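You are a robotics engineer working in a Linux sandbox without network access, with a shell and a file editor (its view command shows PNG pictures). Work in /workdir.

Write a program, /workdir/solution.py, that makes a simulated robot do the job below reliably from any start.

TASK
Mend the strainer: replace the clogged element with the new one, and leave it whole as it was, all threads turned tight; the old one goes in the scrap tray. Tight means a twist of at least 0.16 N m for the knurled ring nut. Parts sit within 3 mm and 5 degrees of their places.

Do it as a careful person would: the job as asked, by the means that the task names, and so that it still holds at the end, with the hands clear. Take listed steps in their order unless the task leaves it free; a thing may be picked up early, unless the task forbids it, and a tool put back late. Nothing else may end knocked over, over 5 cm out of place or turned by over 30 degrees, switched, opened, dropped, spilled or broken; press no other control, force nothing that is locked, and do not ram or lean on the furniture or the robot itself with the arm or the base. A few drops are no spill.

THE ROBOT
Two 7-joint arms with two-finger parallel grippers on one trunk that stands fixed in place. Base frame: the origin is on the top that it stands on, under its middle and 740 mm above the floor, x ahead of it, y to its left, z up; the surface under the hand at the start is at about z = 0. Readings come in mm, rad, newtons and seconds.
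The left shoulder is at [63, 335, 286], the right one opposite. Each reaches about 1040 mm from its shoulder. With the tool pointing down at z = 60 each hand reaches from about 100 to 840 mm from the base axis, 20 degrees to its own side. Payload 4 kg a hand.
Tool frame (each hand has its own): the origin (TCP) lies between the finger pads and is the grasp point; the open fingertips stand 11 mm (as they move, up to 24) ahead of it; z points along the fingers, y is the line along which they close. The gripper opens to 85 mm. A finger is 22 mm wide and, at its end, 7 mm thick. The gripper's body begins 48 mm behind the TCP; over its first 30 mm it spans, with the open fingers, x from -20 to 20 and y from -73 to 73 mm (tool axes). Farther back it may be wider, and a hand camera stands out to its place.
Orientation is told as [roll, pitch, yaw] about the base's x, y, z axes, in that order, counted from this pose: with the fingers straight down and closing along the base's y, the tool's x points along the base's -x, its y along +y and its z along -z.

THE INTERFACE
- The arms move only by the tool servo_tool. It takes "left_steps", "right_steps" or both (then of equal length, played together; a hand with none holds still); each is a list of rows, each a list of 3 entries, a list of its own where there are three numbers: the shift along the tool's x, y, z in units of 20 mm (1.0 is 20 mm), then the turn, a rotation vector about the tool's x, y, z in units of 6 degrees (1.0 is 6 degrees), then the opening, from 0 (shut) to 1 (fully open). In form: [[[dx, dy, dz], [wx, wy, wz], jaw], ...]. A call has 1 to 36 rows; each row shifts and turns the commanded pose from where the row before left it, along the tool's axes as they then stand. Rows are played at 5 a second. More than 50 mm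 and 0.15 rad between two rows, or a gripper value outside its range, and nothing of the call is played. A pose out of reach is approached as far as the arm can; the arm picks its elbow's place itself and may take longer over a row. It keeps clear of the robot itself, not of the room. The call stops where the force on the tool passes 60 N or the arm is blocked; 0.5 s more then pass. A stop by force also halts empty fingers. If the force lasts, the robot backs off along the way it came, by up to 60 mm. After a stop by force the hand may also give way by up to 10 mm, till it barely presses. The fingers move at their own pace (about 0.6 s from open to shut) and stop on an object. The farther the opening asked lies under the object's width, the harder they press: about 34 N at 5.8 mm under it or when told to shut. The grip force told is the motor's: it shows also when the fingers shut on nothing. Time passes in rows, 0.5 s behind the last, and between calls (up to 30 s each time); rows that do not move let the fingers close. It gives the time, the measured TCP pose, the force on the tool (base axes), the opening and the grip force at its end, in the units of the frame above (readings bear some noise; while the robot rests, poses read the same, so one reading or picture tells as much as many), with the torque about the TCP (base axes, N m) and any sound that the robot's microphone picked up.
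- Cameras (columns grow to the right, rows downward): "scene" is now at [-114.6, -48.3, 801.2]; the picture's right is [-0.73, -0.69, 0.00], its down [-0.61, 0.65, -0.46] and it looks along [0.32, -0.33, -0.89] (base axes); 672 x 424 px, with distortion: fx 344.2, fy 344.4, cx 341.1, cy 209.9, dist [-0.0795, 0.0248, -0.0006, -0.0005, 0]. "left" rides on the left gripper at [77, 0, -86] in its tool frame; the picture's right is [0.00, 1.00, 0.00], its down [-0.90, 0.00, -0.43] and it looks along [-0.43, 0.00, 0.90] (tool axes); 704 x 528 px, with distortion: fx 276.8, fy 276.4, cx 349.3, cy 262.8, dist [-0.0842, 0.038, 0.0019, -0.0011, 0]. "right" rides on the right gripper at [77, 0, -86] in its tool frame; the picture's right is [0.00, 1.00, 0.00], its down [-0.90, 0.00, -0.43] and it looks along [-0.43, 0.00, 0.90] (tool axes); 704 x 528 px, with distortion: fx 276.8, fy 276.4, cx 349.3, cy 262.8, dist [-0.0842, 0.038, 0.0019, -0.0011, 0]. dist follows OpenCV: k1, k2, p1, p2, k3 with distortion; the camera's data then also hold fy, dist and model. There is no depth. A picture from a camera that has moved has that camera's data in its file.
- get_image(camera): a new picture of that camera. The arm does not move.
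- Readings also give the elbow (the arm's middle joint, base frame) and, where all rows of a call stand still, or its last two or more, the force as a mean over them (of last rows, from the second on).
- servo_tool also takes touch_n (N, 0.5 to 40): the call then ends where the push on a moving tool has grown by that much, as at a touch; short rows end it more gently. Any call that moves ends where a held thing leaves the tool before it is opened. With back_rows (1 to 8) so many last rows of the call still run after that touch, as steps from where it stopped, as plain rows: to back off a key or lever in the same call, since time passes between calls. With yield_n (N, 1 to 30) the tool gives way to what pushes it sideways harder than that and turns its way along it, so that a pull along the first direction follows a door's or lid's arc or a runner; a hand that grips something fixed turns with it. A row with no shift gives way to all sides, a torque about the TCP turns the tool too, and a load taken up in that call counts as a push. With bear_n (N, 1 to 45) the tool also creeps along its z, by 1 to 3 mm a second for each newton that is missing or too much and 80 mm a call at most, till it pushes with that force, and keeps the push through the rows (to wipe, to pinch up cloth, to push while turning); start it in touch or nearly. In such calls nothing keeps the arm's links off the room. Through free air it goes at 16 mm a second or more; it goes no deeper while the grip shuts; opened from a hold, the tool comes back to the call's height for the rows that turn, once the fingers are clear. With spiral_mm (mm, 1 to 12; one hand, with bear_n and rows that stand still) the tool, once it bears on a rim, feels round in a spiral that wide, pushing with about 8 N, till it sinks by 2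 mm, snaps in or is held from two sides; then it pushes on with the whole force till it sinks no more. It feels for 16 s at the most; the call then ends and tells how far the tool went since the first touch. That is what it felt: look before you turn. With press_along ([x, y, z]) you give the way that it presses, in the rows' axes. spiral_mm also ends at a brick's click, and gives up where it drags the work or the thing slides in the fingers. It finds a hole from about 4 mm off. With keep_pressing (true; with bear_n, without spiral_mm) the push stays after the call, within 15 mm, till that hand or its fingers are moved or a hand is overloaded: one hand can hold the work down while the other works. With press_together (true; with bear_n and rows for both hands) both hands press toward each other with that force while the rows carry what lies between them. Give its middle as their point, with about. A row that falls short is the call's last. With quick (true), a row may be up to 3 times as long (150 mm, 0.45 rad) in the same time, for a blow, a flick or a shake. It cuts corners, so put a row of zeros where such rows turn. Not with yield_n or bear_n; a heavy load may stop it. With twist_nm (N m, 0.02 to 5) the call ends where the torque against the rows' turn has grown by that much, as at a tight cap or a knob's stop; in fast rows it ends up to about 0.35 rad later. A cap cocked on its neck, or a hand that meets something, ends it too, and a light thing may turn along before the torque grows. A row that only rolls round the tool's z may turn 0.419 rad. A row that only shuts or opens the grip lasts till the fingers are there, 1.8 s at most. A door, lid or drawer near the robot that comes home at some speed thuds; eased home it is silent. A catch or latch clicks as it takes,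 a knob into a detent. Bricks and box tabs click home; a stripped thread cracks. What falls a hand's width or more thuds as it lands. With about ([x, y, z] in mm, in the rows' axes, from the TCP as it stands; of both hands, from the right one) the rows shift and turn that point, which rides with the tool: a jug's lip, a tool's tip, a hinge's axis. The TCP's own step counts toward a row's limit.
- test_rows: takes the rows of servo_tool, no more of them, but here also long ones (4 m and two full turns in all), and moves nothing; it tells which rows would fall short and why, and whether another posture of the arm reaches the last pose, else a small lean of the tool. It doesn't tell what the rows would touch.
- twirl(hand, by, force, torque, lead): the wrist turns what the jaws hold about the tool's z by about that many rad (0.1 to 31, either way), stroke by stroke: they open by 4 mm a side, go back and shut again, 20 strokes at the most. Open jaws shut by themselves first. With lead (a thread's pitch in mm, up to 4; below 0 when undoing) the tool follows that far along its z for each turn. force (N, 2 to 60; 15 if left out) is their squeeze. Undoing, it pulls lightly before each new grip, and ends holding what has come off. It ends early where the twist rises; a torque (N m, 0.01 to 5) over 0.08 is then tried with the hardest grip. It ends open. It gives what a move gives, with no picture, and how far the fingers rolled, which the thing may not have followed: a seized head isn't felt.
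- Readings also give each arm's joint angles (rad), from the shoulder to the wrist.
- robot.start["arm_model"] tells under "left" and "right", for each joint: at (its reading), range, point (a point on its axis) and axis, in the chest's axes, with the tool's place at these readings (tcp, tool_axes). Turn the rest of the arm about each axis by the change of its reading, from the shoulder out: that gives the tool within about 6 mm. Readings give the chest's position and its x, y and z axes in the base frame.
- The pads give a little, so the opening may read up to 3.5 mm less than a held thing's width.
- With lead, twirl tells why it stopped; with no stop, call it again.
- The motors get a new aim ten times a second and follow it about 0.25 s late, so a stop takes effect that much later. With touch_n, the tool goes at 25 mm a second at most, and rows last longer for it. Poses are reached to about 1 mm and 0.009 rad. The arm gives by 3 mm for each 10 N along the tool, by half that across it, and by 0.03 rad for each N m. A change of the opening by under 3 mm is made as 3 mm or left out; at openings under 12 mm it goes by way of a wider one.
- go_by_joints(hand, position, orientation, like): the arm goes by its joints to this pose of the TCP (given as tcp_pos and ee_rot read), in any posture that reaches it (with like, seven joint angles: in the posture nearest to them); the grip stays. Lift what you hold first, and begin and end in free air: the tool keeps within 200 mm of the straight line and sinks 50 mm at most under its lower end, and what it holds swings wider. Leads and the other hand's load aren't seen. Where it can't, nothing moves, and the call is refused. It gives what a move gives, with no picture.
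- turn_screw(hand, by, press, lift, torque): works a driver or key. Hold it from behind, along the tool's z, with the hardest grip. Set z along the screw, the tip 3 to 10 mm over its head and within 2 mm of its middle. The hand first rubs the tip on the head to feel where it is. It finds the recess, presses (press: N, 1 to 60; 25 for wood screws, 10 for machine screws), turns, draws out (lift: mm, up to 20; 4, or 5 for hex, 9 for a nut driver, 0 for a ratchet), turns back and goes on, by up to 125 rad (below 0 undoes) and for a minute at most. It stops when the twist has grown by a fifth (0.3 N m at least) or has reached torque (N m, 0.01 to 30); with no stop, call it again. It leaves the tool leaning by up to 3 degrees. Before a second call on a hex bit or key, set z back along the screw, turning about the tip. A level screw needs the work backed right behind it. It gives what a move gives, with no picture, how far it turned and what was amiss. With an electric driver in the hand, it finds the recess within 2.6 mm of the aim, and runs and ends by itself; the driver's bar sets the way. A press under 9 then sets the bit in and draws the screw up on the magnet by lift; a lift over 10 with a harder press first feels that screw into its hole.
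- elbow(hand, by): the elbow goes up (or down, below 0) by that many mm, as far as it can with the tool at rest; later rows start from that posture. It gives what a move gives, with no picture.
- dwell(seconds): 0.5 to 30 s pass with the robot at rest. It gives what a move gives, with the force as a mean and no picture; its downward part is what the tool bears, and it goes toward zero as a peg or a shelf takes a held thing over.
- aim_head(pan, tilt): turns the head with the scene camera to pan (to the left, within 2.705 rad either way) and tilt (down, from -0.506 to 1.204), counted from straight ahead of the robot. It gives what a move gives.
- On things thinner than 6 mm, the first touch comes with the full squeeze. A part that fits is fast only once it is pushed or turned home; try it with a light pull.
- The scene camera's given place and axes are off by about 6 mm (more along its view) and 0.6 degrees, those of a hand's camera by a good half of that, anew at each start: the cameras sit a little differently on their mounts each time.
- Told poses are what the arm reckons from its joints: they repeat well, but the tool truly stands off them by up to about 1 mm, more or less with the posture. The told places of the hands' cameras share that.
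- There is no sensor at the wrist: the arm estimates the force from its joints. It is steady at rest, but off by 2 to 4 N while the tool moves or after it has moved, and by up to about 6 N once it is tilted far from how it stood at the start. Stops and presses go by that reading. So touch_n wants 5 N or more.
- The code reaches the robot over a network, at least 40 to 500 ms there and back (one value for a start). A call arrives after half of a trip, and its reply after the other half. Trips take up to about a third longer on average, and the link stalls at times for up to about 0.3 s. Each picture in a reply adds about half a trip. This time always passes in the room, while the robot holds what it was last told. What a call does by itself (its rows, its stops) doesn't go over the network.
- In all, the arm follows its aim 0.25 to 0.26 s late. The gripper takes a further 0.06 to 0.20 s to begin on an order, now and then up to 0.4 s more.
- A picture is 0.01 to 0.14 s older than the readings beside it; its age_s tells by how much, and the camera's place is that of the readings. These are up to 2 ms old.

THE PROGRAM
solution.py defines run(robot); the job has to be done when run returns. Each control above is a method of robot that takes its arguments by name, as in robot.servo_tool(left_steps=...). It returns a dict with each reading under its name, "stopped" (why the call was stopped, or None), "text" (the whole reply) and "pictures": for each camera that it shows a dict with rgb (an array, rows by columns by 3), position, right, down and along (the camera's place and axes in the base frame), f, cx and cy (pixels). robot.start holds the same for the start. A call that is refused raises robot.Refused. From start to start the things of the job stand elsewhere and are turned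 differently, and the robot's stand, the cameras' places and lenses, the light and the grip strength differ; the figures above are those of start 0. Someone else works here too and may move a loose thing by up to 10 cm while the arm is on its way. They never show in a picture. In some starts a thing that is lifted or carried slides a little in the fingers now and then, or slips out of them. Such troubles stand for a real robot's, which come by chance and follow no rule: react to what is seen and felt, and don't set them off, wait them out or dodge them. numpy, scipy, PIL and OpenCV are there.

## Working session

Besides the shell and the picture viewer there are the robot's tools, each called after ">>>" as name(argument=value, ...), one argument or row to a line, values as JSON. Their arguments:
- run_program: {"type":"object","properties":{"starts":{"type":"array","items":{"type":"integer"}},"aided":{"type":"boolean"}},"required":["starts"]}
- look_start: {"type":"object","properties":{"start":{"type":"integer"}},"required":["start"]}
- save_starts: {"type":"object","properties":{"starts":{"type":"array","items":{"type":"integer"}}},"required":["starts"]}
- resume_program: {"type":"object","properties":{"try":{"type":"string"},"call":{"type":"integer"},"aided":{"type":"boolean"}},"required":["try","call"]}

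Start 0 reads:
clock: 0.0
left_tcp_pos: [543.2, -10.5, 314.7]
left_ee_rot: [0.0, 0.0, 0.0]
left_wrist_force: [-0.1, 0.0, 0.3]
left_ft_torque: [0.0, -0.03, 0.01]
left_grip_width: 85.1
left_grasp_force: 0.0
left_joint angles: [0.569, 0.726, -0.117, 0.775, 0.077, 1.644, 2.492]
left_elbow: [298.0, 185.2, 601.0]
right_tcp_pos: [358.3, -486.0, 385.3]
right_ee_rot: [0.0, -0.002, 0.002]
right_wrist_force: [-0.1, 0.1, -0.2]
right_ft_torque: [0.01, 0.0, 0.0]
right_grip_width: 85.1
right_grasp_force: 0.1
right_joint angles: [-0.117, 0.045, 0.394, 1.564, -0.019, 1.534, -2.628]
right_elbow: [81.2, -338.0, 705.9]
chest position: [0.1, -0.2, 285.6]
chest axes: [[1.0, 0.0004, 0.0], [-0.0004, 1.0, 0.0], [0.0, 0.0, 1.0]]
head pan, tilt: [-0.815, 1.093]
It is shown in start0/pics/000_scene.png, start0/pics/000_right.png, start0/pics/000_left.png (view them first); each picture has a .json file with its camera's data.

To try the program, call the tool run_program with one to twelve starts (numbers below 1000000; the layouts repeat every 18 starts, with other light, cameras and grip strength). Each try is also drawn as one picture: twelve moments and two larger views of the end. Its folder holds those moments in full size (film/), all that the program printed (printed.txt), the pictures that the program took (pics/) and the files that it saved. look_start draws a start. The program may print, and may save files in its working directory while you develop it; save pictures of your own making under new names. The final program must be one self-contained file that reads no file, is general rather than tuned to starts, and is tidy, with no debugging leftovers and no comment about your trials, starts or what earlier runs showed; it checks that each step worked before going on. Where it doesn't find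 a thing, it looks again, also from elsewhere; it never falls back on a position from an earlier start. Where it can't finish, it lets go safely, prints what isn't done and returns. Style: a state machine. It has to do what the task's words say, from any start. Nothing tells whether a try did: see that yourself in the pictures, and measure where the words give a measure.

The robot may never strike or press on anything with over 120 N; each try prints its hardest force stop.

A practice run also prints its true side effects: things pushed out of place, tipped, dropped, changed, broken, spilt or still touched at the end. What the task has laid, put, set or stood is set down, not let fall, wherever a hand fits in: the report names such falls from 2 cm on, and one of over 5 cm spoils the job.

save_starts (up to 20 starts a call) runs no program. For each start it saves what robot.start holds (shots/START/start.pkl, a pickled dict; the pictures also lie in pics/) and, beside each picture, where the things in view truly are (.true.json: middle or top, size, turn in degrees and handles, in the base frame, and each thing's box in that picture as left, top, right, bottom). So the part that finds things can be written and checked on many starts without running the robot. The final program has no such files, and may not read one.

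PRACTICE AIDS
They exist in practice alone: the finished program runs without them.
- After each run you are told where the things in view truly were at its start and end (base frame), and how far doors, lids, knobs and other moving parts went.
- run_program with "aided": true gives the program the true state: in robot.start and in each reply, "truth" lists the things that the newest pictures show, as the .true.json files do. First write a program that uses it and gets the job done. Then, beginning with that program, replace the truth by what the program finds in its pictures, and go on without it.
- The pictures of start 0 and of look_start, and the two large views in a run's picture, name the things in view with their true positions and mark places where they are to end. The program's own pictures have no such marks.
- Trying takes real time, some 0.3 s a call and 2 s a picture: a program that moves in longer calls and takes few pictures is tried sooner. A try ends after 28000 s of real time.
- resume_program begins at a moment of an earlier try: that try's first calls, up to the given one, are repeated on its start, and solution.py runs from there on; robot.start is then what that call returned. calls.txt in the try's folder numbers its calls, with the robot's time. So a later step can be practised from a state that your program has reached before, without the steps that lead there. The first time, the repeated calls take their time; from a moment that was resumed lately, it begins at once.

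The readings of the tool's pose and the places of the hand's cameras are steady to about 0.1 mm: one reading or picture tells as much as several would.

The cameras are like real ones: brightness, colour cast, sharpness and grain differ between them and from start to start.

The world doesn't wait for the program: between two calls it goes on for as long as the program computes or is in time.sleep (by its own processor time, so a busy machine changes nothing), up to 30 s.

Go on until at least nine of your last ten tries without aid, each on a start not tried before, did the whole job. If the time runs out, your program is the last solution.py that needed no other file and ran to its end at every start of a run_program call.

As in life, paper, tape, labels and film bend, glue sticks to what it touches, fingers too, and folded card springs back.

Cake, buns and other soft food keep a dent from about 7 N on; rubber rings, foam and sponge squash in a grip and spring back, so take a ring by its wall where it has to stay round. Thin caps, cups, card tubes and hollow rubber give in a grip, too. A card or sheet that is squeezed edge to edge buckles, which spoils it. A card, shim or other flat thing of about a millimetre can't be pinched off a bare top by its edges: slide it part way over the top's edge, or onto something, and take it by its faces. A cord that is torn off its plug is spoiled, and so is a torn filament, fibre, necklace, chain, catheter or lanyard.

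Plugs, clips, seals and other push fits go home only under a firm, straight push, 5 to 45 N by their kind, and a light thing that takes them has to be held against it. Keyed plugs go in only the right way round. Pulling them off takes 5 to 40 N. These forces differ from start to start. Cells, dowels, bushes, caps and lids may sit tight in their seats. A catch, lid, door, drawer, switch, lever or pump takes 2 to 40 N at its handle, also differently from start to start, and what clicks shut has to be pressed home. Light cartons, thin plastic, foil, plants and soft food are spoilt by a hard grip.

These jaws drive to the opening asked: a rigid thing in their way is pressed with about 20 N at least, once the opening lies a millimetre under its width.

```bash
cd /workdir; ls -laR . | head -50; cat start0/pics/*.json; nproc; python3 -V
```

```text
.:
total 16
drwxr-xr-x  4 agent agent 4096 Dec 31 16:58 .
drwxr-xr-x 22 root  root  4096 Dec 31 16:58 ..
drwxr-xr-x  2 agent agent 4096 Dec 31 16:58 pics
drwxr-xr-x  3 agent agent 4096 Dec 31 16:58 start0

./pics:
total 8
drwxr-xr-x 2 agent agent 4096 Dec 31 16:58 .
drwxr-xr-x 4 agent agent 4096 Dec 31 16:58 ..

./start0:
total 12
drwxr-xr-x 3 agent agent 4096 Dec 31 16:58 .
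drwxr-xr-x 4 agent agent 4096 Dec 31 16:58 ..
drwxr-xr-x 2 agent agent 4096 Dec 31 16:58 pics

./start0/pics:
total 1348
drwxr-xr-x 2 agent agent   4096 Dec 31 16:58 .
drwxr-xr-x 3 agent agent   4096 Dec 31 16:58 ..
-rw-r--r-- 1 agent agent    271 Jan  1  1970 000_left.json
-rw-r--r-- 1 agent agent 431623 Jan  1  1970 000_left.png
-rw-r--r-- 1 agent agent    270 Jan  1  1970 000_right.json
-rw-r--r-- 1 agent agent 492939 Jan  1  1970 000_right.png
-rw-r--r-- 1 agent agent    276 Jan  1  1970 000_scene.json
-rw-r--r-- 1 agent agent 426766 Jan  1  1970 000_scene.png
{"position": [467.3, -10.3, 401.0], "right": [-0.001, 1.0, -0.0006], "down": [0.9035, 0.0011, 0.4287], "along": [0.4287, -0.0001, -0.9035], "f": 276.8, "cx": 349.3, "cy": 262.8, "fy": 276.4, "dist": [-0.0842, 0.038, 0.0019, -0.0011, 0], "model": "radial", "age_s": 0.046}{"position": [281.3, -486.0, 471.5], "right": [-0.002, 1.0, -0.0003], "down": [0.9029, 0.0019, 0.4299], "along": [0.4299, 0.0006, -0.9029], "f": 276.8, "cx": 349.3, "cy": 262.8, "fy": 276.4, "dist": [-0.0842, 0.038, 0.0019, -0.0011, 0], "model": "radial", "age_s": 0.02}{"position": [-114.6, -48.3, 801.2], "right": [-0.7281, -0.6855, 0.0], "down": [-0.6087, 0.6465, -0.4598], "along": [0.3152, -0.3348, -0.888], "f": 344.2, "cx": 341.1, "cy": 209.9, "fy": 344.4, "dist": [-0.0795, 0.0248, -0.0006, -0.0005, 0], "model": "radial", "age_s": 0.026}2
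Python 3.13.15
```

View /workdir/start0/pics/000_scene.png

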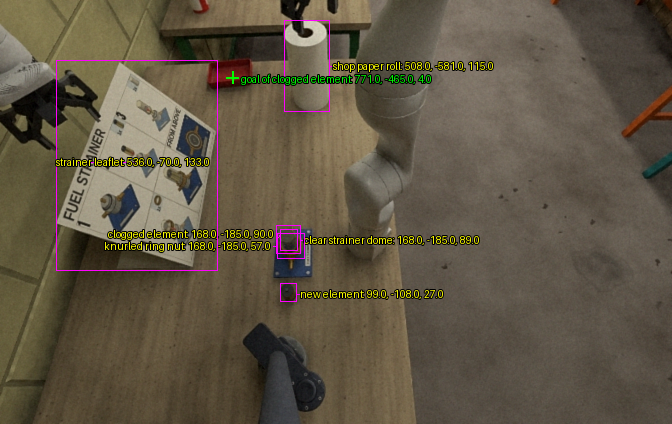

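View /workdir/start0/pics/000_right.png

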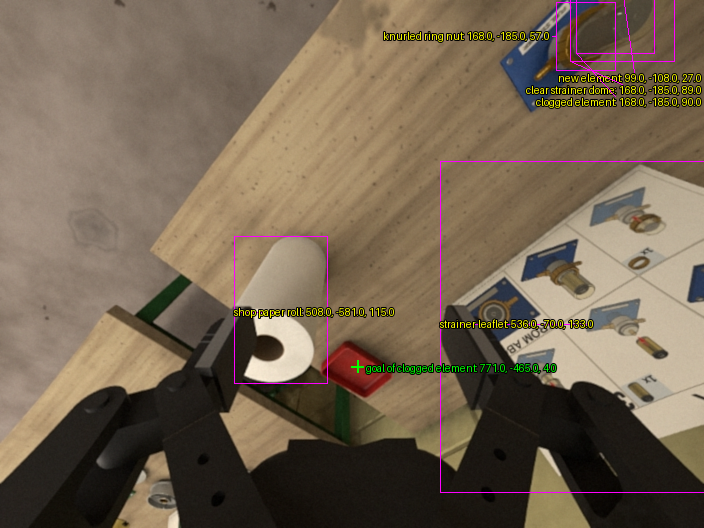

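View /workdir/start0/pics/000_left.png

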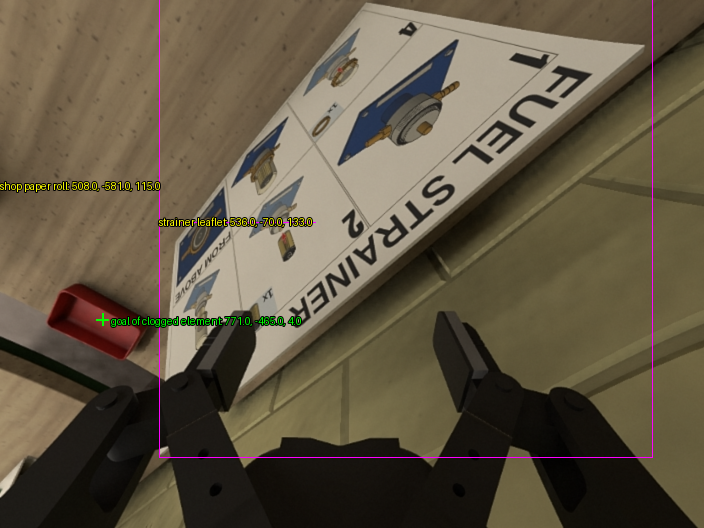

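>>> save_starts(
  starts=[0,1,2,3,4,5,6,7,8,9,10,11,12,13,14,15,16,17],
)

```text
shots/0: start.pkl, pics/000_scene.true.json, pics/000_right.true.json, pics/000_left.true.json
shots/1: start.pkl, pics/000_scene.true.json, pics/000_right.true.json, pics/000_left.true.json
shots/2: start.pkl, pics/000_scene.true.json, pics/000_right.true.json, pics/000_left.true.json
shots/3: start.pkl, pics/000_scene.true.json, pics/000_right.true.json, pics/000_left.true.json
shots/4: start.pkl, pics/000_scene.true.json, pics/000_right.true.json, pics/000_left.true.json
shots/5: start.pkl, pics/000_scene.true.json, pics/000_right.true.json, pics/000_left.true.json
shots/6: start.pkl, pics/000_scene.true.json, pics/000_right.true.json, pics/000_left.true.json
shots/7: start.pkl, pics/000_scene.true.json, pics/000_right.true.json, pics/000_left.true.json
shots/8: start.pkl, pics/000_scene.true.json, pics/000_right.true.json, pics/000_left.true.json
shots/9: start.pkl, pics/000_scene.true.json, pics/000_right.true.json, pics/000_left.true.json
shots/10: start.pkl, pics/000_scene.true.json, pics/000_right.true.json, pics/000_left.true.json
shots/11: start.pkl, pics/000_scene.true.json, pics/000_right.true.json, pics/000_left.true.json
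shots/12: start.pkl, pics/000_scene.true.json, pics/000_right.true.json, pics/000_left.true.json
shots/13: start.pkl, pics/000_scene.true.json, pics/000_right.true.json, pics/000_left.true.json
shots/14: start.pkl, pics/000_scene.true.json, pics/000_right.true.json, pics/000_left.true.json
shots/15: start.pkl, pics/000_scene.true.json, pics/000_right.true.json, pics/000_left.true.json
shots/16: start.pkl, pics/000_scene.true.json, pics/000_right.true.json, pics/000_left.true.json
shots/17: start.pkl, pics/000_scene.true.json, pics/000_right.true.json, pics/000_left.true.json
```

```bash
cd /workdir; cat shots/0/pics/000_scene.true.json; echo; python3 -c "
import pickle
d=pickle.load(open('shots/0/start.pkl','rb'))
for k,v in d.items():
    if k=='pictures':
        for c,p in v.items(): print(c,{a:(b if a!='rgb' else b.shape) for a,b in p.items()})
    else: print(k,repr(v))
"
```

```text
{"time_s": 0.0, "things": [{"name": "new element", "centre": [99.0, -108.0, 27.0], "size": [30.0, 30.0, 54.0], "yaw": -149.0, "tilt": 0, "foot_top_z": [0.0, 54.0], "box": [280, 283, 296, 301]}, {"name": "clear strainer dome", "centre": [168.0, -185.0, 89.0], "size": [49.0, 49.0, 64.0], "yaw": -45.0, "tilt": 0, "foot_top_z": [57.0, 121.0], "box": [276, 225, 300, 253]}, {"name": "knurled ring nut", "centre": [168.0, -185.0, 57.0], "size": [58.0, 58.0, 15.0], "yaw": -45.0, "tilt": 0, "foot_top_z": [49.0, 64.0], "box": [277, 233, 304, 258]}, {"name": "clogged element", "centre": [168.0, -185.0, 90.0], "size": [30.0, 30.0, 54.0], "yaw": -45.0, "tilt": 0, "foot_top_z": [63.0, 117.0], "box": [280, 229, 297, 250]}, {"name": "scrap", "top": [771.0, -465.0, 4.0], "size": [134.0, 94.0], "yaw": 50.0}, {"name": "strainer leaflet", "centre": [536.0, -70.0, 133.0], "size": [420.0, 193.0, 265.0], "yaw":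 -45.0, "tilt": 0, "foot_top_z": [0.0, 265.0], "box": [56, 60, 217, 270]}, {"name": "shop paper roll", "centre": [508.0, -581.0, 115.0], "size": [112.0, 112.0, 230.0], "yaw": 49.0, "tilt": 0, "foot_top_z": [0.0, 230.0], "box": [284, 20, 329, 111]}]}
stopped None
text 'clock: 0.0\nleft_tcp_pos: [543.2, -10.5, 314.7]\nleft_ee_rot: [0.0, 0.0, 0.0]\nleft_wrist_force: [-0.1, 0.0, 0.3]\nleft_ft_torque: [0.0, -0.03, 0.01]\nleft_grip_width: 85.1\nleft_grasp_force: 0.0\nleft_joint angles: [0.569, 0.726, -0.117, 0.775, 0.077, 1.644, 2.492]\nleft_elbow: [298.0, 185.2, 601.0]\nright_tcp_pos: [358.3, -486.0, 385.3]\nright_ee_rot: [0.0, -0.002, 0.002]\nright_wrist_force: [-0.1, 0.1, -0.2]\nright_ft_torque: [0.01, 0.0, 0.0]\nright_grip_width: 85.1\nright_grasp_force: 0.1\nright_joint angles: [-0.117, 0.045, 0.394, 1.564, -0.019, 1.534, -2.628]\nright_elbow: [81.2, -338.0, 705.9]\nchest position: [0.1, -0.2, 285.6]\nchest axes: [[1.0, 0.0004, 0.0], [-0.0004, 1.0, 0.0], [0.0, 0.0, 1.0]]\nhead pan, tilt: [-0.815, 1.093]'
clock 0.0
left_tcp_pos [543.2, -10.5, 314.7]
left_ee_rot [0.0, 0.0, 0.0]
left_wrist_force [-0.1, 0.0, 0.3]
left_ft_torque [0.0, -0.03, 0.01]
left_grip_width 85.1
left_grasp_force 0.0
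left_joint angles [0.569, 0.726, -0.117, 0.775, 0.077, 1.644, 2.492]
left_elbow [298.0, 185.2, 601.0]
right_tcp_pos [358.3, -486.0, 385.3]
right_ee_rot [0.0, -0.002, 0.002]
right_wrist_force [-0.1, 0.1, -0.2]
right_ft_torque [0.01, 0.0, 0.0]
right_grip_width 85.1
right_grasp_force 0.1
right_joint angles [-0.117, 0.045, 0.394, 1.564, -0.019, 1.534, -2.628]
right_elbow [81.2, -338.0, 705.9]
chest position [0.1, -0.2, 285.6]
chest axes [[1.0, 0.0004, 0.0], [-0.0004, 1.0, 0.0], [0.0, 0.0, 1.0]]
head pan, tilt [-0.815, 1.093]
scene {'position': array([-114.6,  -48.3,  801.2]), 'right': array([-0.7281, -0.6855,  0.    ]), 'down': array([-0.6087,  0.6465, -0.4598]), 'along': array([ 0.3152, -0.3348, -0.888 ]), 'f': 344.2, 'cx': 341.1, 'cy': 209.9, 'fy': 344.4, 'dist': array([-0.0795,  0.0248, -0.0006, -0.0005,  0.    ]), 'model': 'radial', 'age_s': 0.026, 'rgb': (424, 672, 3)}
right {'position': array([ 281.3, -486. ,  471.5]), 'right': array([-2.e-03,  1.e+00, -3.e-04]), 'down': array([0.9029, 0.0019, 0.4299]), 'along': array([ 4.299e-01,  6.000e-04, -9.029e-01]), 'f': 276.8, 'cx': 349.3, 'cy': 262.8, 'fy': 276.4, 'dist': array([-0.0842,  0.038 ,  0.0019, -0.0011,  0.    ]), 'model': 'radial', 'age_s': 0.02, 'rgb': (528, 704, 3)}
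left {'position': array([467.3, -10.3, 401. ]), 'right': array([-1.e-03,  1.e+00, -6.e-04]), 'down': array([0.9035, 0.0011, 0.4287]), 'along': array([ 4.287e-01, -1.000e-04, -9.035e-01]), 'f': 276.8, 'cx': 349.3, 'cy': 262.8, 'fy': 276.4, 'dist': array([-0.0842,  0.038 ,  0.0019, -0.0011,  0.    ]), 'model': 'radial', 'age_s': 0.046, 'rgb': (528, 704, 3)}
arm_model {'left': {'at': [0.56845, 0.72588, -0.11659, 0.7751, 0.07732, 1.6441, 2.49146], 'range': [[-3.05433, 3.05433], [-2.19911, 2.19911], [-3.05433, 3.05433], [0.03491, 2.53073], [-3.05433, 3.05433], [-2.04204, 2.04204], [-3.05433, 3.05433]], 'point': [[60.0, 330.0, -128.3], [62.9, 334.5, 0.0], [184.0, 264.7, 157.4], [297.8, 184.5, 315.2], [459.4, 53.6, 330.9], [543.4, -10.5, 338.6], [543.2, -10.6, 171.1]], 'axis': [[0.0, 0.0, -1.0], [0.5383, 0.8427, 0.0], [0.5595, -0.3574, 0.7479], [0.608, 0.7902, -0.0772], [0.7939, -0.6037, 0.0727], [0.6053, 0.796, -0.0002], [-0.0005, 0.0001, -1.0]], 'slides': [False, False, False, False, False, False, False], 'tcp': [543.2, -10.6, 29.1], 'tool_axes': [[-1.0, 0.0, 0.0005], [0.0, 1.0, 0.0001], [-0.0005, 0.0001, -1.0]]}, 'right': {'at': [-0.11764, 0.04485, 0.39392, 1.56469, -0.01833, 1.53502, -2.62864], 'range': [[-3.05433, 3.05433], [-2.19911, 2.19911], [-3.05433, 3.05433], [0.03491, 2.53073], [-3.05433, 3.05433], [-2.04204, 2.04204], [-3.05433, 3.05433]], 'point': [[60.0, -330.0, -128.3], [59.4, -335.3, 0.0], [68.0, -342.8, 210.2], [80.4, -338.3, 420.3], [265.2, -434.8, 412.8], [357.6, -486.5, 409.1], [357.8, -486.2, 241.6]], 'axis': [[0.0, 0.0, 1.0], [0.1174, 0.9931, 0.0], [-0.0445, 0.0053, -0.999], [0.4891, 0.872, -0.0172], [-0.8713, 0.4894, 0.0352], [0.4898, 0.8719, 0.0012], [-0.0011, -0.0007, 1.0]], 'slides': [False, False, False, False, False, False, False], 'tcp': [358.0, -486.1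, 99.6], 'tool_axes': [[-1.0, -0.0011, -0.0011], [-0.0011, 1.0, 0.0007], [0.0011, 0.0007, -1.0]]}}
```

```bash
cd /workdir; mkdir -p my; python3 -c "
from PIL import Image
import pickle
for n,rg in enumerate([range(0,6),range(6,12),range(12,18)]):
    im=Image.new('RGB',(672*2,424*3))
    for i,s in enumerate(rg):
        d=pickle.load(open(f'shots/{s}/start.pkl','rb'))
        im.paste(Image.fromarray(d['pictures']['scene']['rgb']),((i%2)*672,(i//2)*424))
    im.save(f'my/scenes{n}.png')
"
```

```text
(no output)
```

View /workdir/my/scenes0.png

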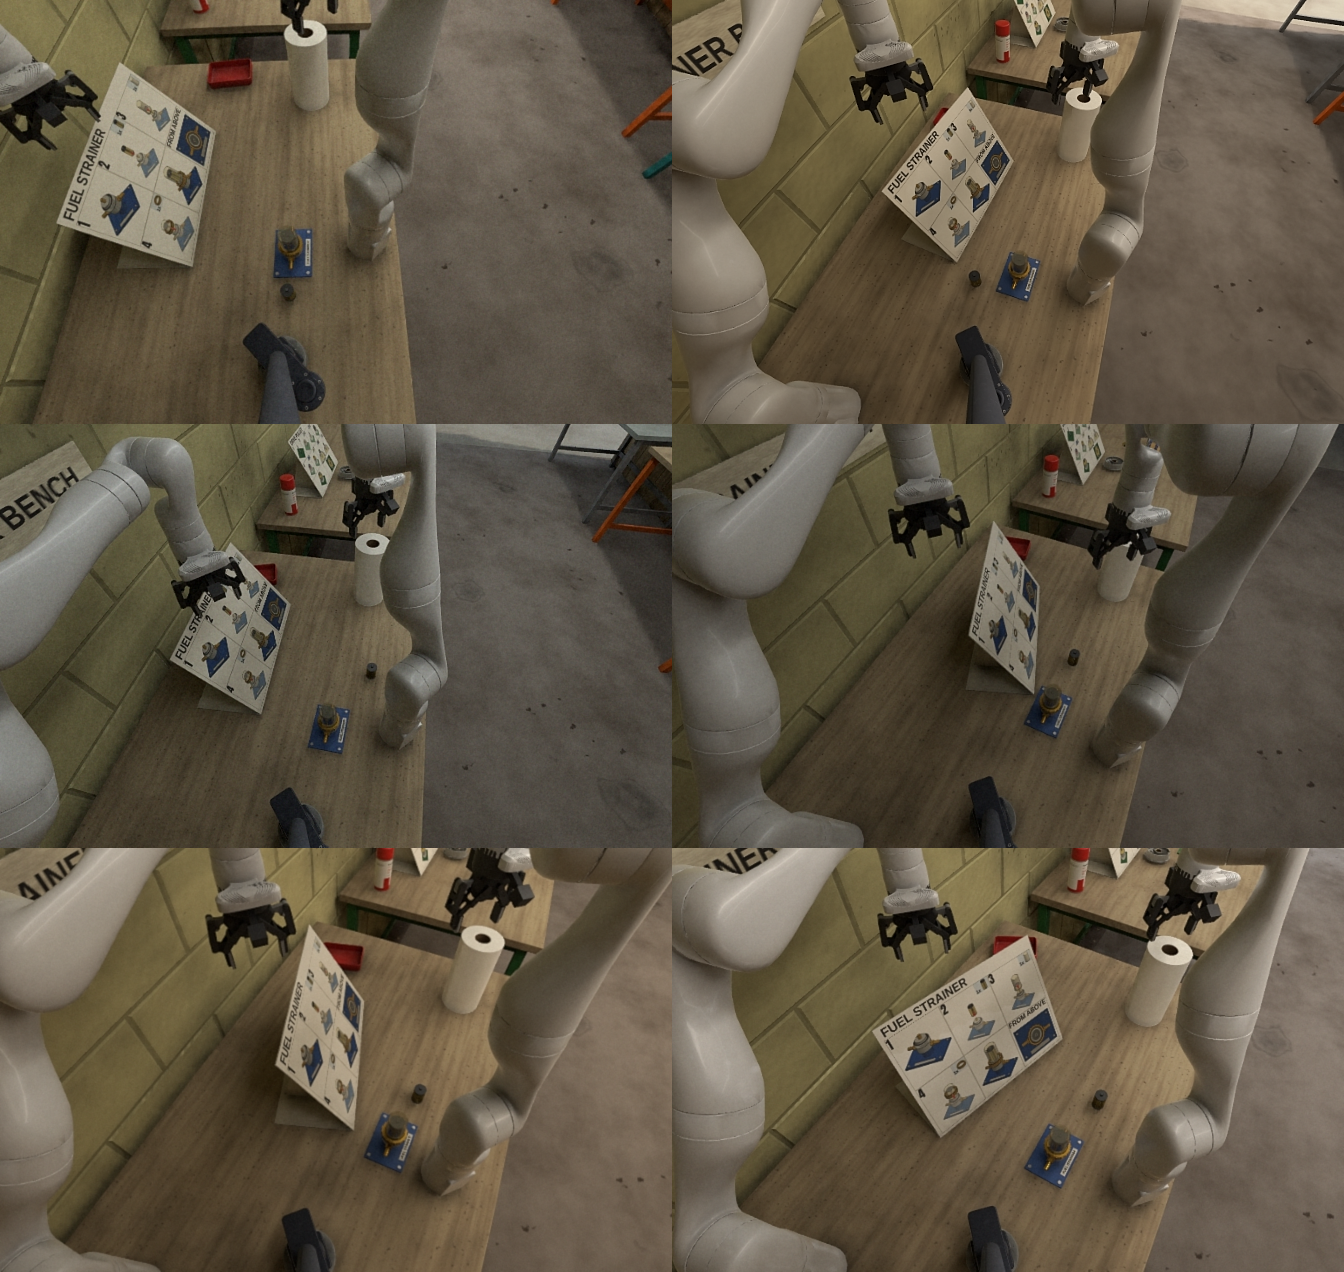

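View /workdir/my/scenes1.png

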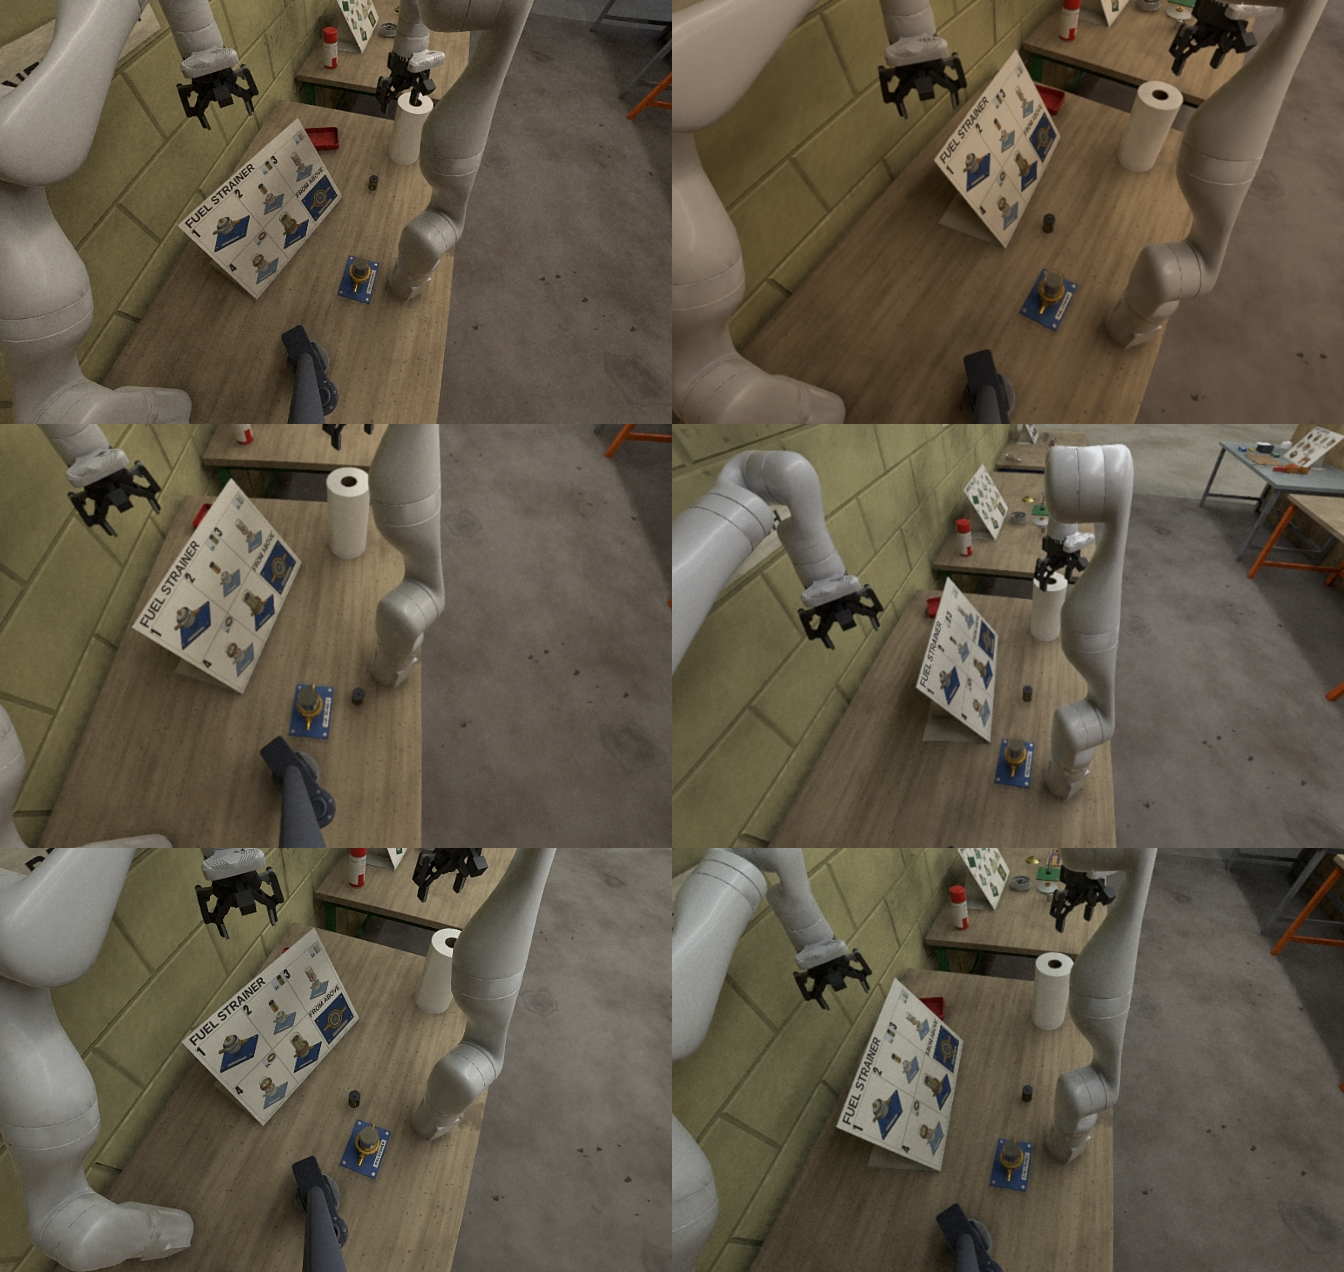

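View /workdir/my/scenes2.png

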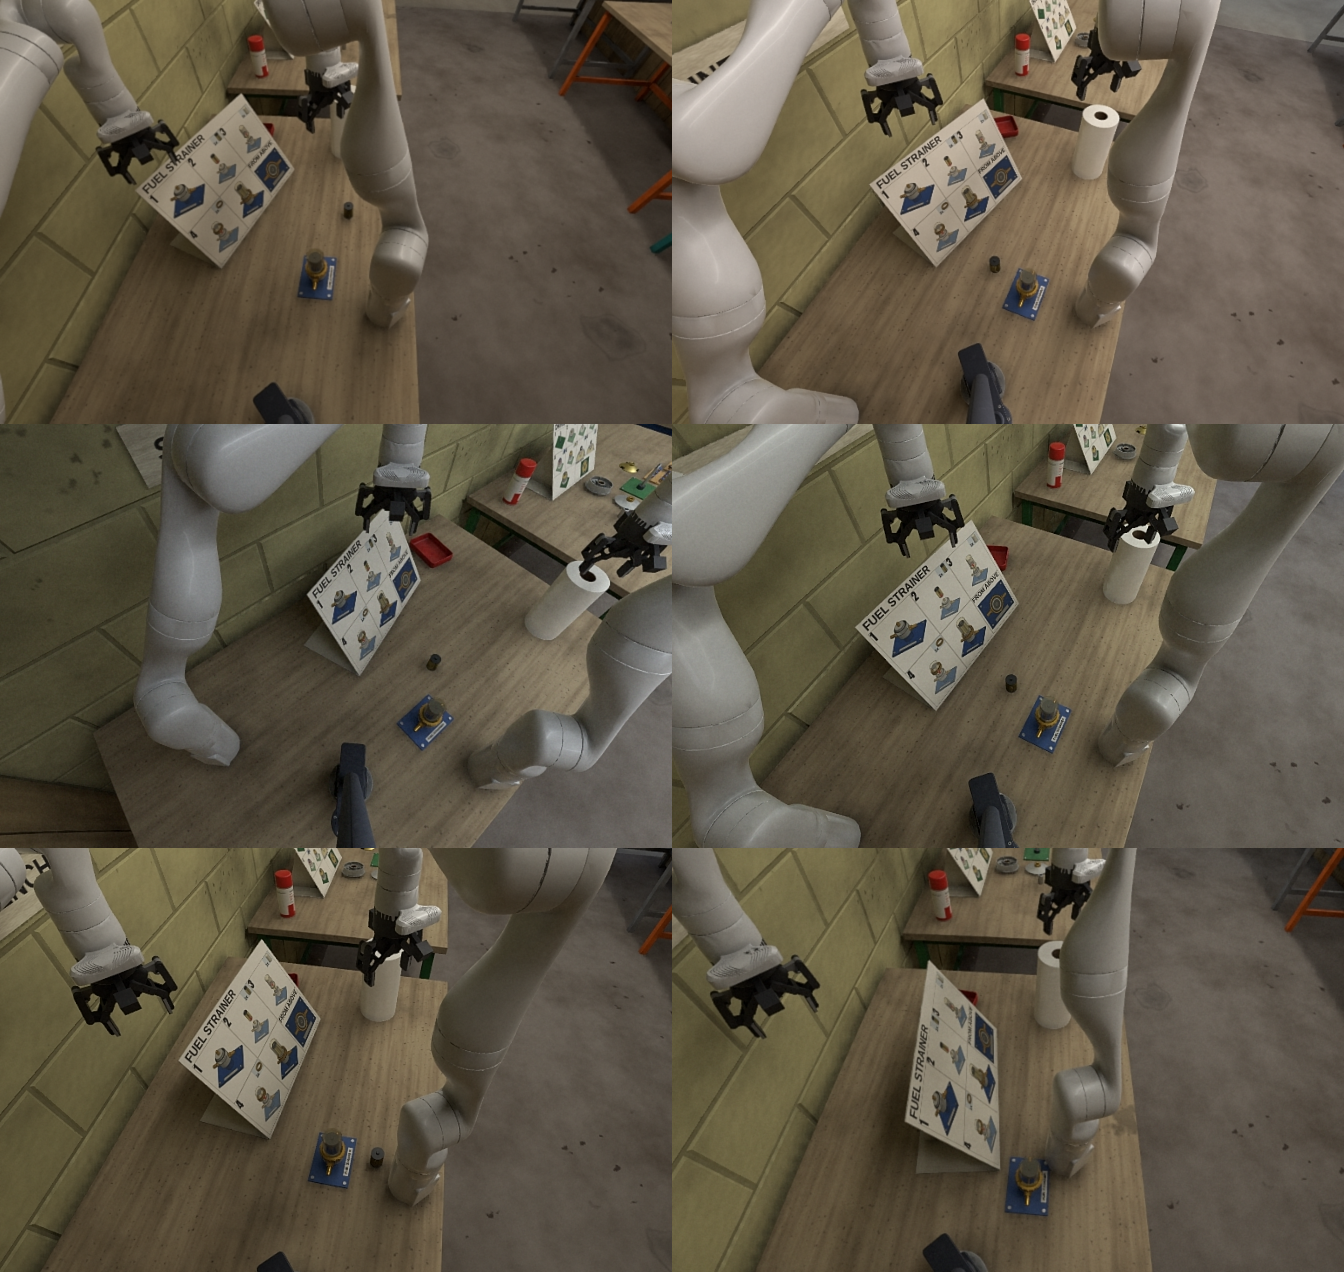

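```bash
cd /workdir; python3 -c "
import pickle,json
for s in range(18):
    d=pickle.load(open(f'shots/{s}/start.pkl','rb'))
    print('--',s,'L',d['left_tcp_pos'],'R',d['right_tcp_pos'],'head',d['head pan, tilt'], 'chest',d['chest position'])
    seen={}
    for c in ['scene','right','left']:
        for t in json.load(open(f'shots/{s}/pics/000_{c}.true.json'))['things']:
            seen.setdefault(t['name'],t)
    for n,t in seen.items():
        print('   ',n,t.get('centre',t.get('top')),t['size'],t['yaw'],t.get('foot_top_z',''))
"
```

```text
-- 0 L [543.2, -10.5, 314.7] R [358.3, -486.0, 385.3] head [-0.815, 1.093] chest [0.1, -0.2, 285.6]
    new element [99.0, -108.0, 27.0] [30.0, 30.0, 54.0] -149.0 [0.0, 54.0]
    clear strainer dome [168.0, -185.0, 89.0] [49.0, 49.0, 64.0] -45.0 [57.0, 121.0]
    knurled ring nut [168.0, -185.0, 57.0] [58.0, 58.0, 15.0] -45.0 [49.0, 64.0]
    clogged element [168.0, -185.0, 90.0] [30.0, 30.0, 54.0] -45.0 [63.0, 117.0]
    scrap [771.0, -465.0, 4.0] [134.0, 94.0] 50.0 
    strainer leaflet [536.0, -70.0, 133.0] [420.0, 193.0, 265.0] -45.0 [0.0, 265.0]
    shop paper roll [508.0, -581.0, 115.0] [112.0, 112.0, 230.0] 49.0 [0.0, 230.0]
-- 1 L [457.1, -52.3, 406.4] R [423.1, -462.5, 331.7] head [-0.469, 0.988] chest [0.1, -0.1, 285.8]
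    new element [205.0, -72.0, 27.0] [30.0, 30.0, 54.0] -112.0 [0.0, 54.0]
    clear strainer dome [168.0, -185.0, 89.0] [49.0, 49.0, 64.0] -45.0 [57.0, 121.0]
    knurled ring nut [168.0, -185.0, 57.0] [58.0, 58.0, 15.0] -45.0 [49.0, 64.0]
    clogged element [168.0, -185.0, 90.0] [30.0, 30.0, 54.0] -45.0 [63.0, 117.0]
    scrap [839.0, -250.0, 4.0] [134.0, 94.0] 48.0 
    shop paper roll [508.0, -581.0, 115.0] [112.0, 112.0, 230.0] 49.0 [0.0, 230.0]
    strainer leaflet [491.0, -143.0, 133.0] [420.0, 193.0, 265.0] -50.0 [0.0, 265.0]
-- 2 L [452.5, -82.1, 315.8] R [456.7, -511.9, 339.5] head [-0.602, 0.913] chest [0.0, -0.0, 285.7]
    new element [235.0, -380.0, 27.0] [30.0, 30.0, 54.0] 130.0 [0.0, 54.0]
    clear strainer dome [168.0, -185.0, 89.0] [49.0, 49.0, 64.0] -45.0 [57.0, 121.0]
    knurled ring nut [168.0, -185.0, 57.0] [58.0, 58.0, 15.0] -45.0 [49.0, 64.0]
    clogged element [168.0, -185.0, 90.0] [30.0, 30.0, 54.0] -45.0 [63.0, 117.0]
    shop paper roll [508.0, -581.0, 115.0] [112.0, 112.0, 230.0] 49.0 [0.0, 230.0]
    strainer leaflet [531.0, -111.0, 133.0] [420.0, 193.0, 265.0] -40.0 [0.0, 265.0]
-- 3 L [457.4, -46.6, 405.9] R [388.2, -443.2, 312.5] head [-0.332, 0.929] chest [0.0, 0.2, 285.9]
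    new element [323.0, -349.0, 27.0] [30.0, 30.0, 54.0] -159.0 [0.0, 54.0]
    clear strainer dome [204.0, -221.0, 89.0] [49.0, 49.0, 64.0] -45.0 [57.0, 121.0]
    knurled ring nut [204.0, -221.0, 57.0] [58.0, 58.0, 15.0] -45.0 [49.0, 64.0]
    clogged element [204.0, -221.0, 90.0] [30.0, 30.0, 54.0] -45.0 [63.0, 117.0]
    scrap [869.0, -346.0, 4.0] [134.0, 94.0] 57.0 
    shop paper roll [543.0, -616.0, 115.0] [112.0, 112.0, 230.0] 49.0 [0.0, 230.0]
    strainer leaflet [492.0, -201.0, 133.0] [420.0, 193.0, 265.0] -25.0 [0.0, 265.0]
-- 4 L [453.7, -74.0, 381.8] R [388.4, -491.8, 397.4] head [-0.358, 0.958] chest [0.0, 0.0, 285.8]
    new element [249.0, -366.0, 27.0] [30.0, 30.0, 54.0] -73.0 [0.0, 54.0]
    clear strainer dome [168.0, -256.0, 89.0] [49.0, 49.0, 64.0] -45.0 [57.0, 121.0]
    knurled ring nut [168.0, -256.0, 57.0] [58.0, 58.0, 15.0] -45.0 [49.0, 64.0]
    clogged element [168.0, -256.0, 90.0] [30.0, 30.0, 54.0] -45.0 [63.0, 117.0]
    scrap [806.0, -374.0, 4.0] [134.0, 94.0] 60.0 
    strainer leaflet [456.0, -190.0, 133.0] [420.0, 193.0, 265.0] -26.0 [0.0, 265.0]
    shop paper roll [508.0, -652.0, 115.0] [112.0, 112.0, 230.0] 49.0 [0.0, 230.0]
-- 5 L [543.7, -0.1, 321.9] R [464.6, -522.9, 324.5] head [-0.269, 0.97] chest [-0.1, -0.2, 285.8]
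    new element [262.0, -330.0, 27.0] [30.0, 30.0, 54.0] -68.0 [0.0, 54.0]
    clear strainer dome [168.0, -185.0, 89.0] [49.0, 49.0, 64.0] -45.0 [57.0, 121.0]
    knurled ring nut [168.0, -185.0, 57.0] [58.0, 58.0, 15.0] -45.0 [49.0, 64.0]
    clogged element [168.0, -185.0, 90.0] [30.0, 30.0, 54.0] -45.0 [63.0, 117.0]
    shop paper roll [508.0, -581.0, 115.0] [112.0, 112.0, 230.0] 49.0 [0.0, 230.0]
    strainer leaflet [460.0, -83.0, 133.0] [420.0, 193.0, 265.0] -62.0 [0.0, 265.0]
-- 6 L [455.0, -67.1, 403.5] R [398.1, -484.9, 318.6] head [-0.508, 0.981] chest [0.0, -0.1, 285.8]
    new element [393.0, -430.0, 27.0] [30.0, 30.0, 54.0] 164.0 [0.0, 54.0]
    clear strainer dome [133.0, -221.0, 89.0] [49.0, 49.0, 64.0] -45.0 [57.0, 121.0]
    knurled ring nut [133.0, -221.0, 57.0] [58.0, 58.0, 15.0] -45.0 [49.0, 64.0]
    clogged element [133.0, -221.0, 90.0] [30.0, 30.0, 54.0] -45.0 [63.0, 117.0]
    scrap [678.0, -371.0, 4.0] [134.0, 94.0] 65.0 
    shop paper roll [473.0, -616.0, 115.0] [112.0, 112.0, 230.0] 49.0 [0.0, 230.0]
    strainer leaflet [396.0, -86.0, 133.0] [420.0, 193.0, 265.0] -63.0 [0.0, 265.0]
    scrap tray [678.0, -371.0, 15.0] [140.0, 100.0, 30.0] 65.0 [0.0, 30.0]
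-- 7 L [459.4, -23.7, 363.3] R [423.3, -567.9, 371.4] head [-0.291, 0.97] chest [-0.1, -0.2, 285.8]
    new element [349.0, -245.0, 27.0] [30.0, 30.0, 54.0] 20.0 [0.0, 54.0]
    clear strainer dome [168.0, -185.0, 89.0] [49.0, 49.0, 64.0] -45.0 [57.0, 121.0]
    knurled ring nut [168.0, -185.0, 57.0] [58.0, 58.0, 15.0] -45.0 [49.0, 64.0]
    clogged element [168.0, -185.0, 90.0] [30.0, 30.0, 54.0] -45.0 [63.0, 117.0]
    scrap [820.0, -388.0, 4.0] [134.0, 94.0] 51.0 
    shop paper roll [508.0, -581.0, 115.0] [112.0, 112.0, 230.0] 49.0 [0.0, 230.0]
    strainer leaflet [545.0, -184.0, 133.0] [420.0, 193.0, 265.0] -40.0 [0.0, 265.0]
-- 8 L [542.1, -39.8, 324.9] R [436.3, -519.2, 346.2] head [-0.695, 1.091] chest [-0.1, -0.1, 285.8]
    new element [49.0, -216.0, 27.0] [30.0, 30.0, 54.0] -174.0 [0.0, 54.0]
    clear strainer dome [98.0, -115.0, 89.0] [49.0, 49.0, 64.0] -45.0 [57.0, 121.0]
    knurled ring nut [98.0, -115.0, 57.0] [58.0, 58.0, 15.0] -45.0 [49.0, 64.0]
    clogged element [98.0, -115.0, 90.0] [30.0, 30.0, 54.0] -45.0 [63.0, 117.0]
    shop paper roll [437.0, -510.0, 115.0] [112.0, 112.0, 230.0] 49.0 [0.0, 230.0]
    strainer leaflet [433.0, -131.0, 133.0] [420.0, 193.0, 265.0] -56.0 [0.0, 265.0]
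    scrap tray [771.0, -254.0, 15.0] [140.0, 100.0, 30.0] 38.0 [0.0, 30.0]
-- 9 L [457.1, -47.7, 381.6] R [407.9, -575.1, 316.4] head [-0.637, 0.792] chest [-0.1, 0.1, 285.8]
    new element [311.0, -409.0, 27.0] [30.0, 30.0, 54.0] -66.0 [0.0, 54.0]
    clear strainer dome [168.0, -256.0, 89.0] [49.0, 49.0, 64.0] -45.0 [57.0, 121.0]
    knurled ring nut [168.0, -256.0, 57.0] [58.0, 58.0, 15.0] -45.0 [49.0, 64.0]
    clogged element [168.0, -256.0, 90.0] [30.0, 30.0, 54.0] -45.0 [63.0, 117.0]
    scrap [845.0, -404.0, 4.0] [134.0, 94.0] 69.0 
    shop paper roll [508.0, -652.0, 115.0] [112.0, 112.0, 230.0] 49.0 [0.0, 230.0]
    strainer leaflet [480.0, -285.0, 133.0] [420.0, 193.0, 265.0] -38.0 [0.0, 265.0]
-- 10 L [455.3, -62.4, 396.8] R [434.1, -487.3, 369.3] head [-0.4, 1.054] chest [0.1, -0.2, 285.8]
    new element [184.0, -173.0, 27.0] [30.0, 30.0, 54.0] -89.0 [0.0, 54.0]
    clear strainer dome [62.0, -150.0, 89.0] [49.0, 49.0, 64.0] -45.0 [57.0, 121.0]
    knurled ring nut [62.0, -150.0, 57.0] [58.0, 58.0, 15.0] -45.0 [49.0, 64.0]
    clogged element [62.0, -150.0, 90.0] [30.0, 30.0, 54.0] -45.0 [63.0, 117.0]
    scrap [708.0, -215.0, 4.0] [134.0, 94.0] 59.0 
    shop paper roll [402.0, -546.0, 115.0] [112.0, 112.0, 230.0] 49.0 [0.0, 230.0]
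    strainer leaflet [404.0, -68.0, 133.0] [420.0, 193.0, 265.0] -60.0 [0.0, 265.0]
-- 11 L [542.0, -39.5, 324.2] R [393.6, -586.1, 385.0] head [-0.62, 0.958] chest [0.0, 0.0, 285.8]
    new element [229.0, -333.0, 27.0] [30.0, 30.0, 54.0] 158.0 [0.0, 54.0]
    clear strainer dome [98.0, -185.0, 89.0] [49.0, 49.0, 64.0] -45.0 [57.0, 121.0]
    knurled ring nut [98.0, -185.0, 57.0] [58.0, 58.0, 15.0] -45.0 [49.0, 64.0]
    clogged element [98.0, -185.0, 90.0] [30.0, 30.0, 54.0] -45.0 [63.0, 117.0]
    scrap [704.0, -241.0, 4.0] [134.0, 94.0] 59.0 
    shop paper roll [437.0, -581.0, 115.0] [112.0, 112.0, 230.0] 49.0 [0.0, 230.0]
    strainer leaflet [410.0, -82.0, 133.0] [420.0, 193.0, 265.0] -39.0 [0.0, 265.0]
    scrap tray [704.0, -241.0, 15.0] [140.0, 100.0, 30.0] 59.0 [0.0, 30.0]
-- 12 L [540.4, -55.9, 314.8] R [432.6, -454.2, 305.9] head [-0.698, 0.915] chest [0.1, 0.0, 285.9]
    new element [344.0, -457.0, 27.0] [30.0, 30.0, 54.0] -73.0 [0.0, 54.0]
    clear strainer dome [239.0, -256.0, 89.0] [49.0, 49.0, 64.0] -45.0 [57.0, 121.0]
    knurled ring nut [239.0, -256.0, 57.0] [58.0, 58.0, 15.0] -45.0 [49.0, 64.0]
    clogged element [239.0, -256.0, 90.0] [30.0, 30.0, 54.0] -45.0 [63.0, 117.0]
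    scrap [860.0, -430.0, 4.0] [134.0, 94.0] 47.0 
    strainer leaflet [607.0, -212.0, 133.0] [420.0, 193.0, 265.0] -64.0 [0.0, 265.0]
    shop paper roll [578.0, -652.0, 115.0] [112.0, 112.0, 230.0] 49.0 [0.0, 230.0]
-- 13 L [458.2, -38.6, 406.0] R [416.5, -469.2, 400.0] head [-0.408, 0.953] chest [-0.0, 0.1, 285.7]
    new element [272.0, -135.0, 27.0] [30.0, 30.0, 54.0] -5.0 [0.0, 54.0]
    clear strainer dome [168.0, -185.0, 89.0] [49.0, 49.0, 64.0] -45.0 [57.0, 121.0]
    knurled ring nut [168.0, -185.0, 57.0] [58.0, 58.0, 15.0] -45.0 [49.0, 64.0]
    clogged element [168.0, -185.0, 90.0] [30.0, 30.0, 54.0] -45.0 [63.0, 117.0]
    scrap [817.0, -362.0, 4.0] [134.0, 94.0] 82.0 
    shop paper roll [508.0, -581.0, 115.0] [112.0, 112.0, 230.0] 49.0 [0.0, 230.0]
    strainer leaflet [527.0, -113.0, 133.0] [420.0, 193.0, 265.0] -60.0 [0.0, 265.0]
-- 14 L [457.8, -43.1, 373.9] R [459.0, -555.4, 298.6] head [0.087, 1.014] chest [-0.1, -0.2, 285.9]
    new element [332.0, -212.0, 27.0] [30.0, 30.0, 54.0] -28.0 [0.0, 54.0]
    clear strainer dome [168.0, -185.0, 89.0] [49.0, 49.0, 64.0] -45.0 [57.0, 121.0]
    knurled ring nut [168.0, -185.0, 57.0] [58.0, 58.0, 15.0] -45.0 [49.0, 64.0]
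    clogged element [168.0, -185.0, 90.0] [30.0, 30.0, 54.0] -45.0 [63.0, 117.0]
    scrap [801.0, -239.0, 4.0] [134.0, 94.0] 35.0 
    shop paper roll [508.0, -581.0, 115.0] [112.0, 112.0, 230.0] 49.0 [0.0, 230.0]
    strainer leaflet [513.0, -16.0, 133.0] [420.0, 193.0, 265.0] -27.0 [0.0, 265.0]
-- 15 L [459.4, -25.0, 379.1] R [389.6, -453.7, 329.2] head [-0.328, 0.972] chest [0.0, 0.0, 285.8]
    new element [290.0, -135.0, 27.0] [30.0, 30.0, 54.0] 57.0 [0.0, 54.0]
    clear strainer dome [168.0, -185.0, 89.0] [49.0, 49.0, 64.0] -45.0 [57.0, 121.0]
    knurled ring nut [168.0, -185.0, 57.0] [58.0, 58.0, 15.0] -45.0 [49.0, 64.0]
    clogged element [168.0, -185.0, 90.0] [30.0, 30.0, 54.0] -45.0 [63.0, 117.0]
    shop paper roll [508.0, -581.0, 115.0] [112.0, 112.0, 230.0] 49.0 [0.0, 230.0]
    strainer leaflet [496.0, -26.0, 133.0] [420.0, 193.0, 265.0] -49.0 [0.0, 265.0]
-- 16 L [459.7, -5.3, 384.3] R [352.7, -462.6, 342.5] head [-0.597, 0.904] chest [-0.0, -0.0, 285.8]
    new element [142.0, -301.0, 27.0] [30.0, 30.0, 54.0] 96.0 [0.0, 54.0]
    clear strainer dome [204.0, -221.0, 89.0] [49.0, 49.0, 64.0] -45.0 [57.0, 121.0]
    knurled ring nut [204.0, -221.0, 57.0] [58.0, 58.0, 15.0] -45.0 [49.0, 64.0]
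    clogged element [204.0, -221.0, 90.0] [30.0, 30.0, 54.0] -45.0 [63.0, 117.0]
    scrap [803.0, -394.0, 4.0] [134.0, 94.0] 59.0 
    shop paper roll [543.0, -616.0, 115.0] [112.0, 112.0, 230.0] 49.0 [0.0, 230.0]
    strainer leaflet [541.0, -218.0, 133.0] [420.0, 193.0, 265.0] -49.0 [0.0, 265.0]
-- 17 L [459.5, -6.8, 370.9] R [413.7, -626.1, 310.3] head [-0.702, 0.942] chest [-0.1, -0.1, 285.8]
    clear strainer dome [62.0, -221.0, 89.0] [49.0, 49.0, 64.0] -45.0 [57.0, 121.0]
    knurled ring nut [62.0, -221.0, 57.0] [58.0, 58.0, 15.0] -45.0 [49.0, 64.0]
    clogged element [62.0, -221.0, 90.0] [30.0, 30.0, 54.0] -45.0 [63.0, 117.0]
    scrap [628.0, -405.0, 4.0] [134.0, 94.0] 37.0 
    shop paper roll [402.0, -617.0, 115.0] [112.0, 112.0, 230.0] 49.0 [0.0, 230.0]
    strainer leaflet [354.0, -245.0, 133.0] [420.0, 193.0, 265.0] -37.0 [0.0, 265.0]
    scrap tray [628.0, -405.0, 15.0] [140.0, 100.0, 30.0] 37.0 [0.0, 30.0]
```

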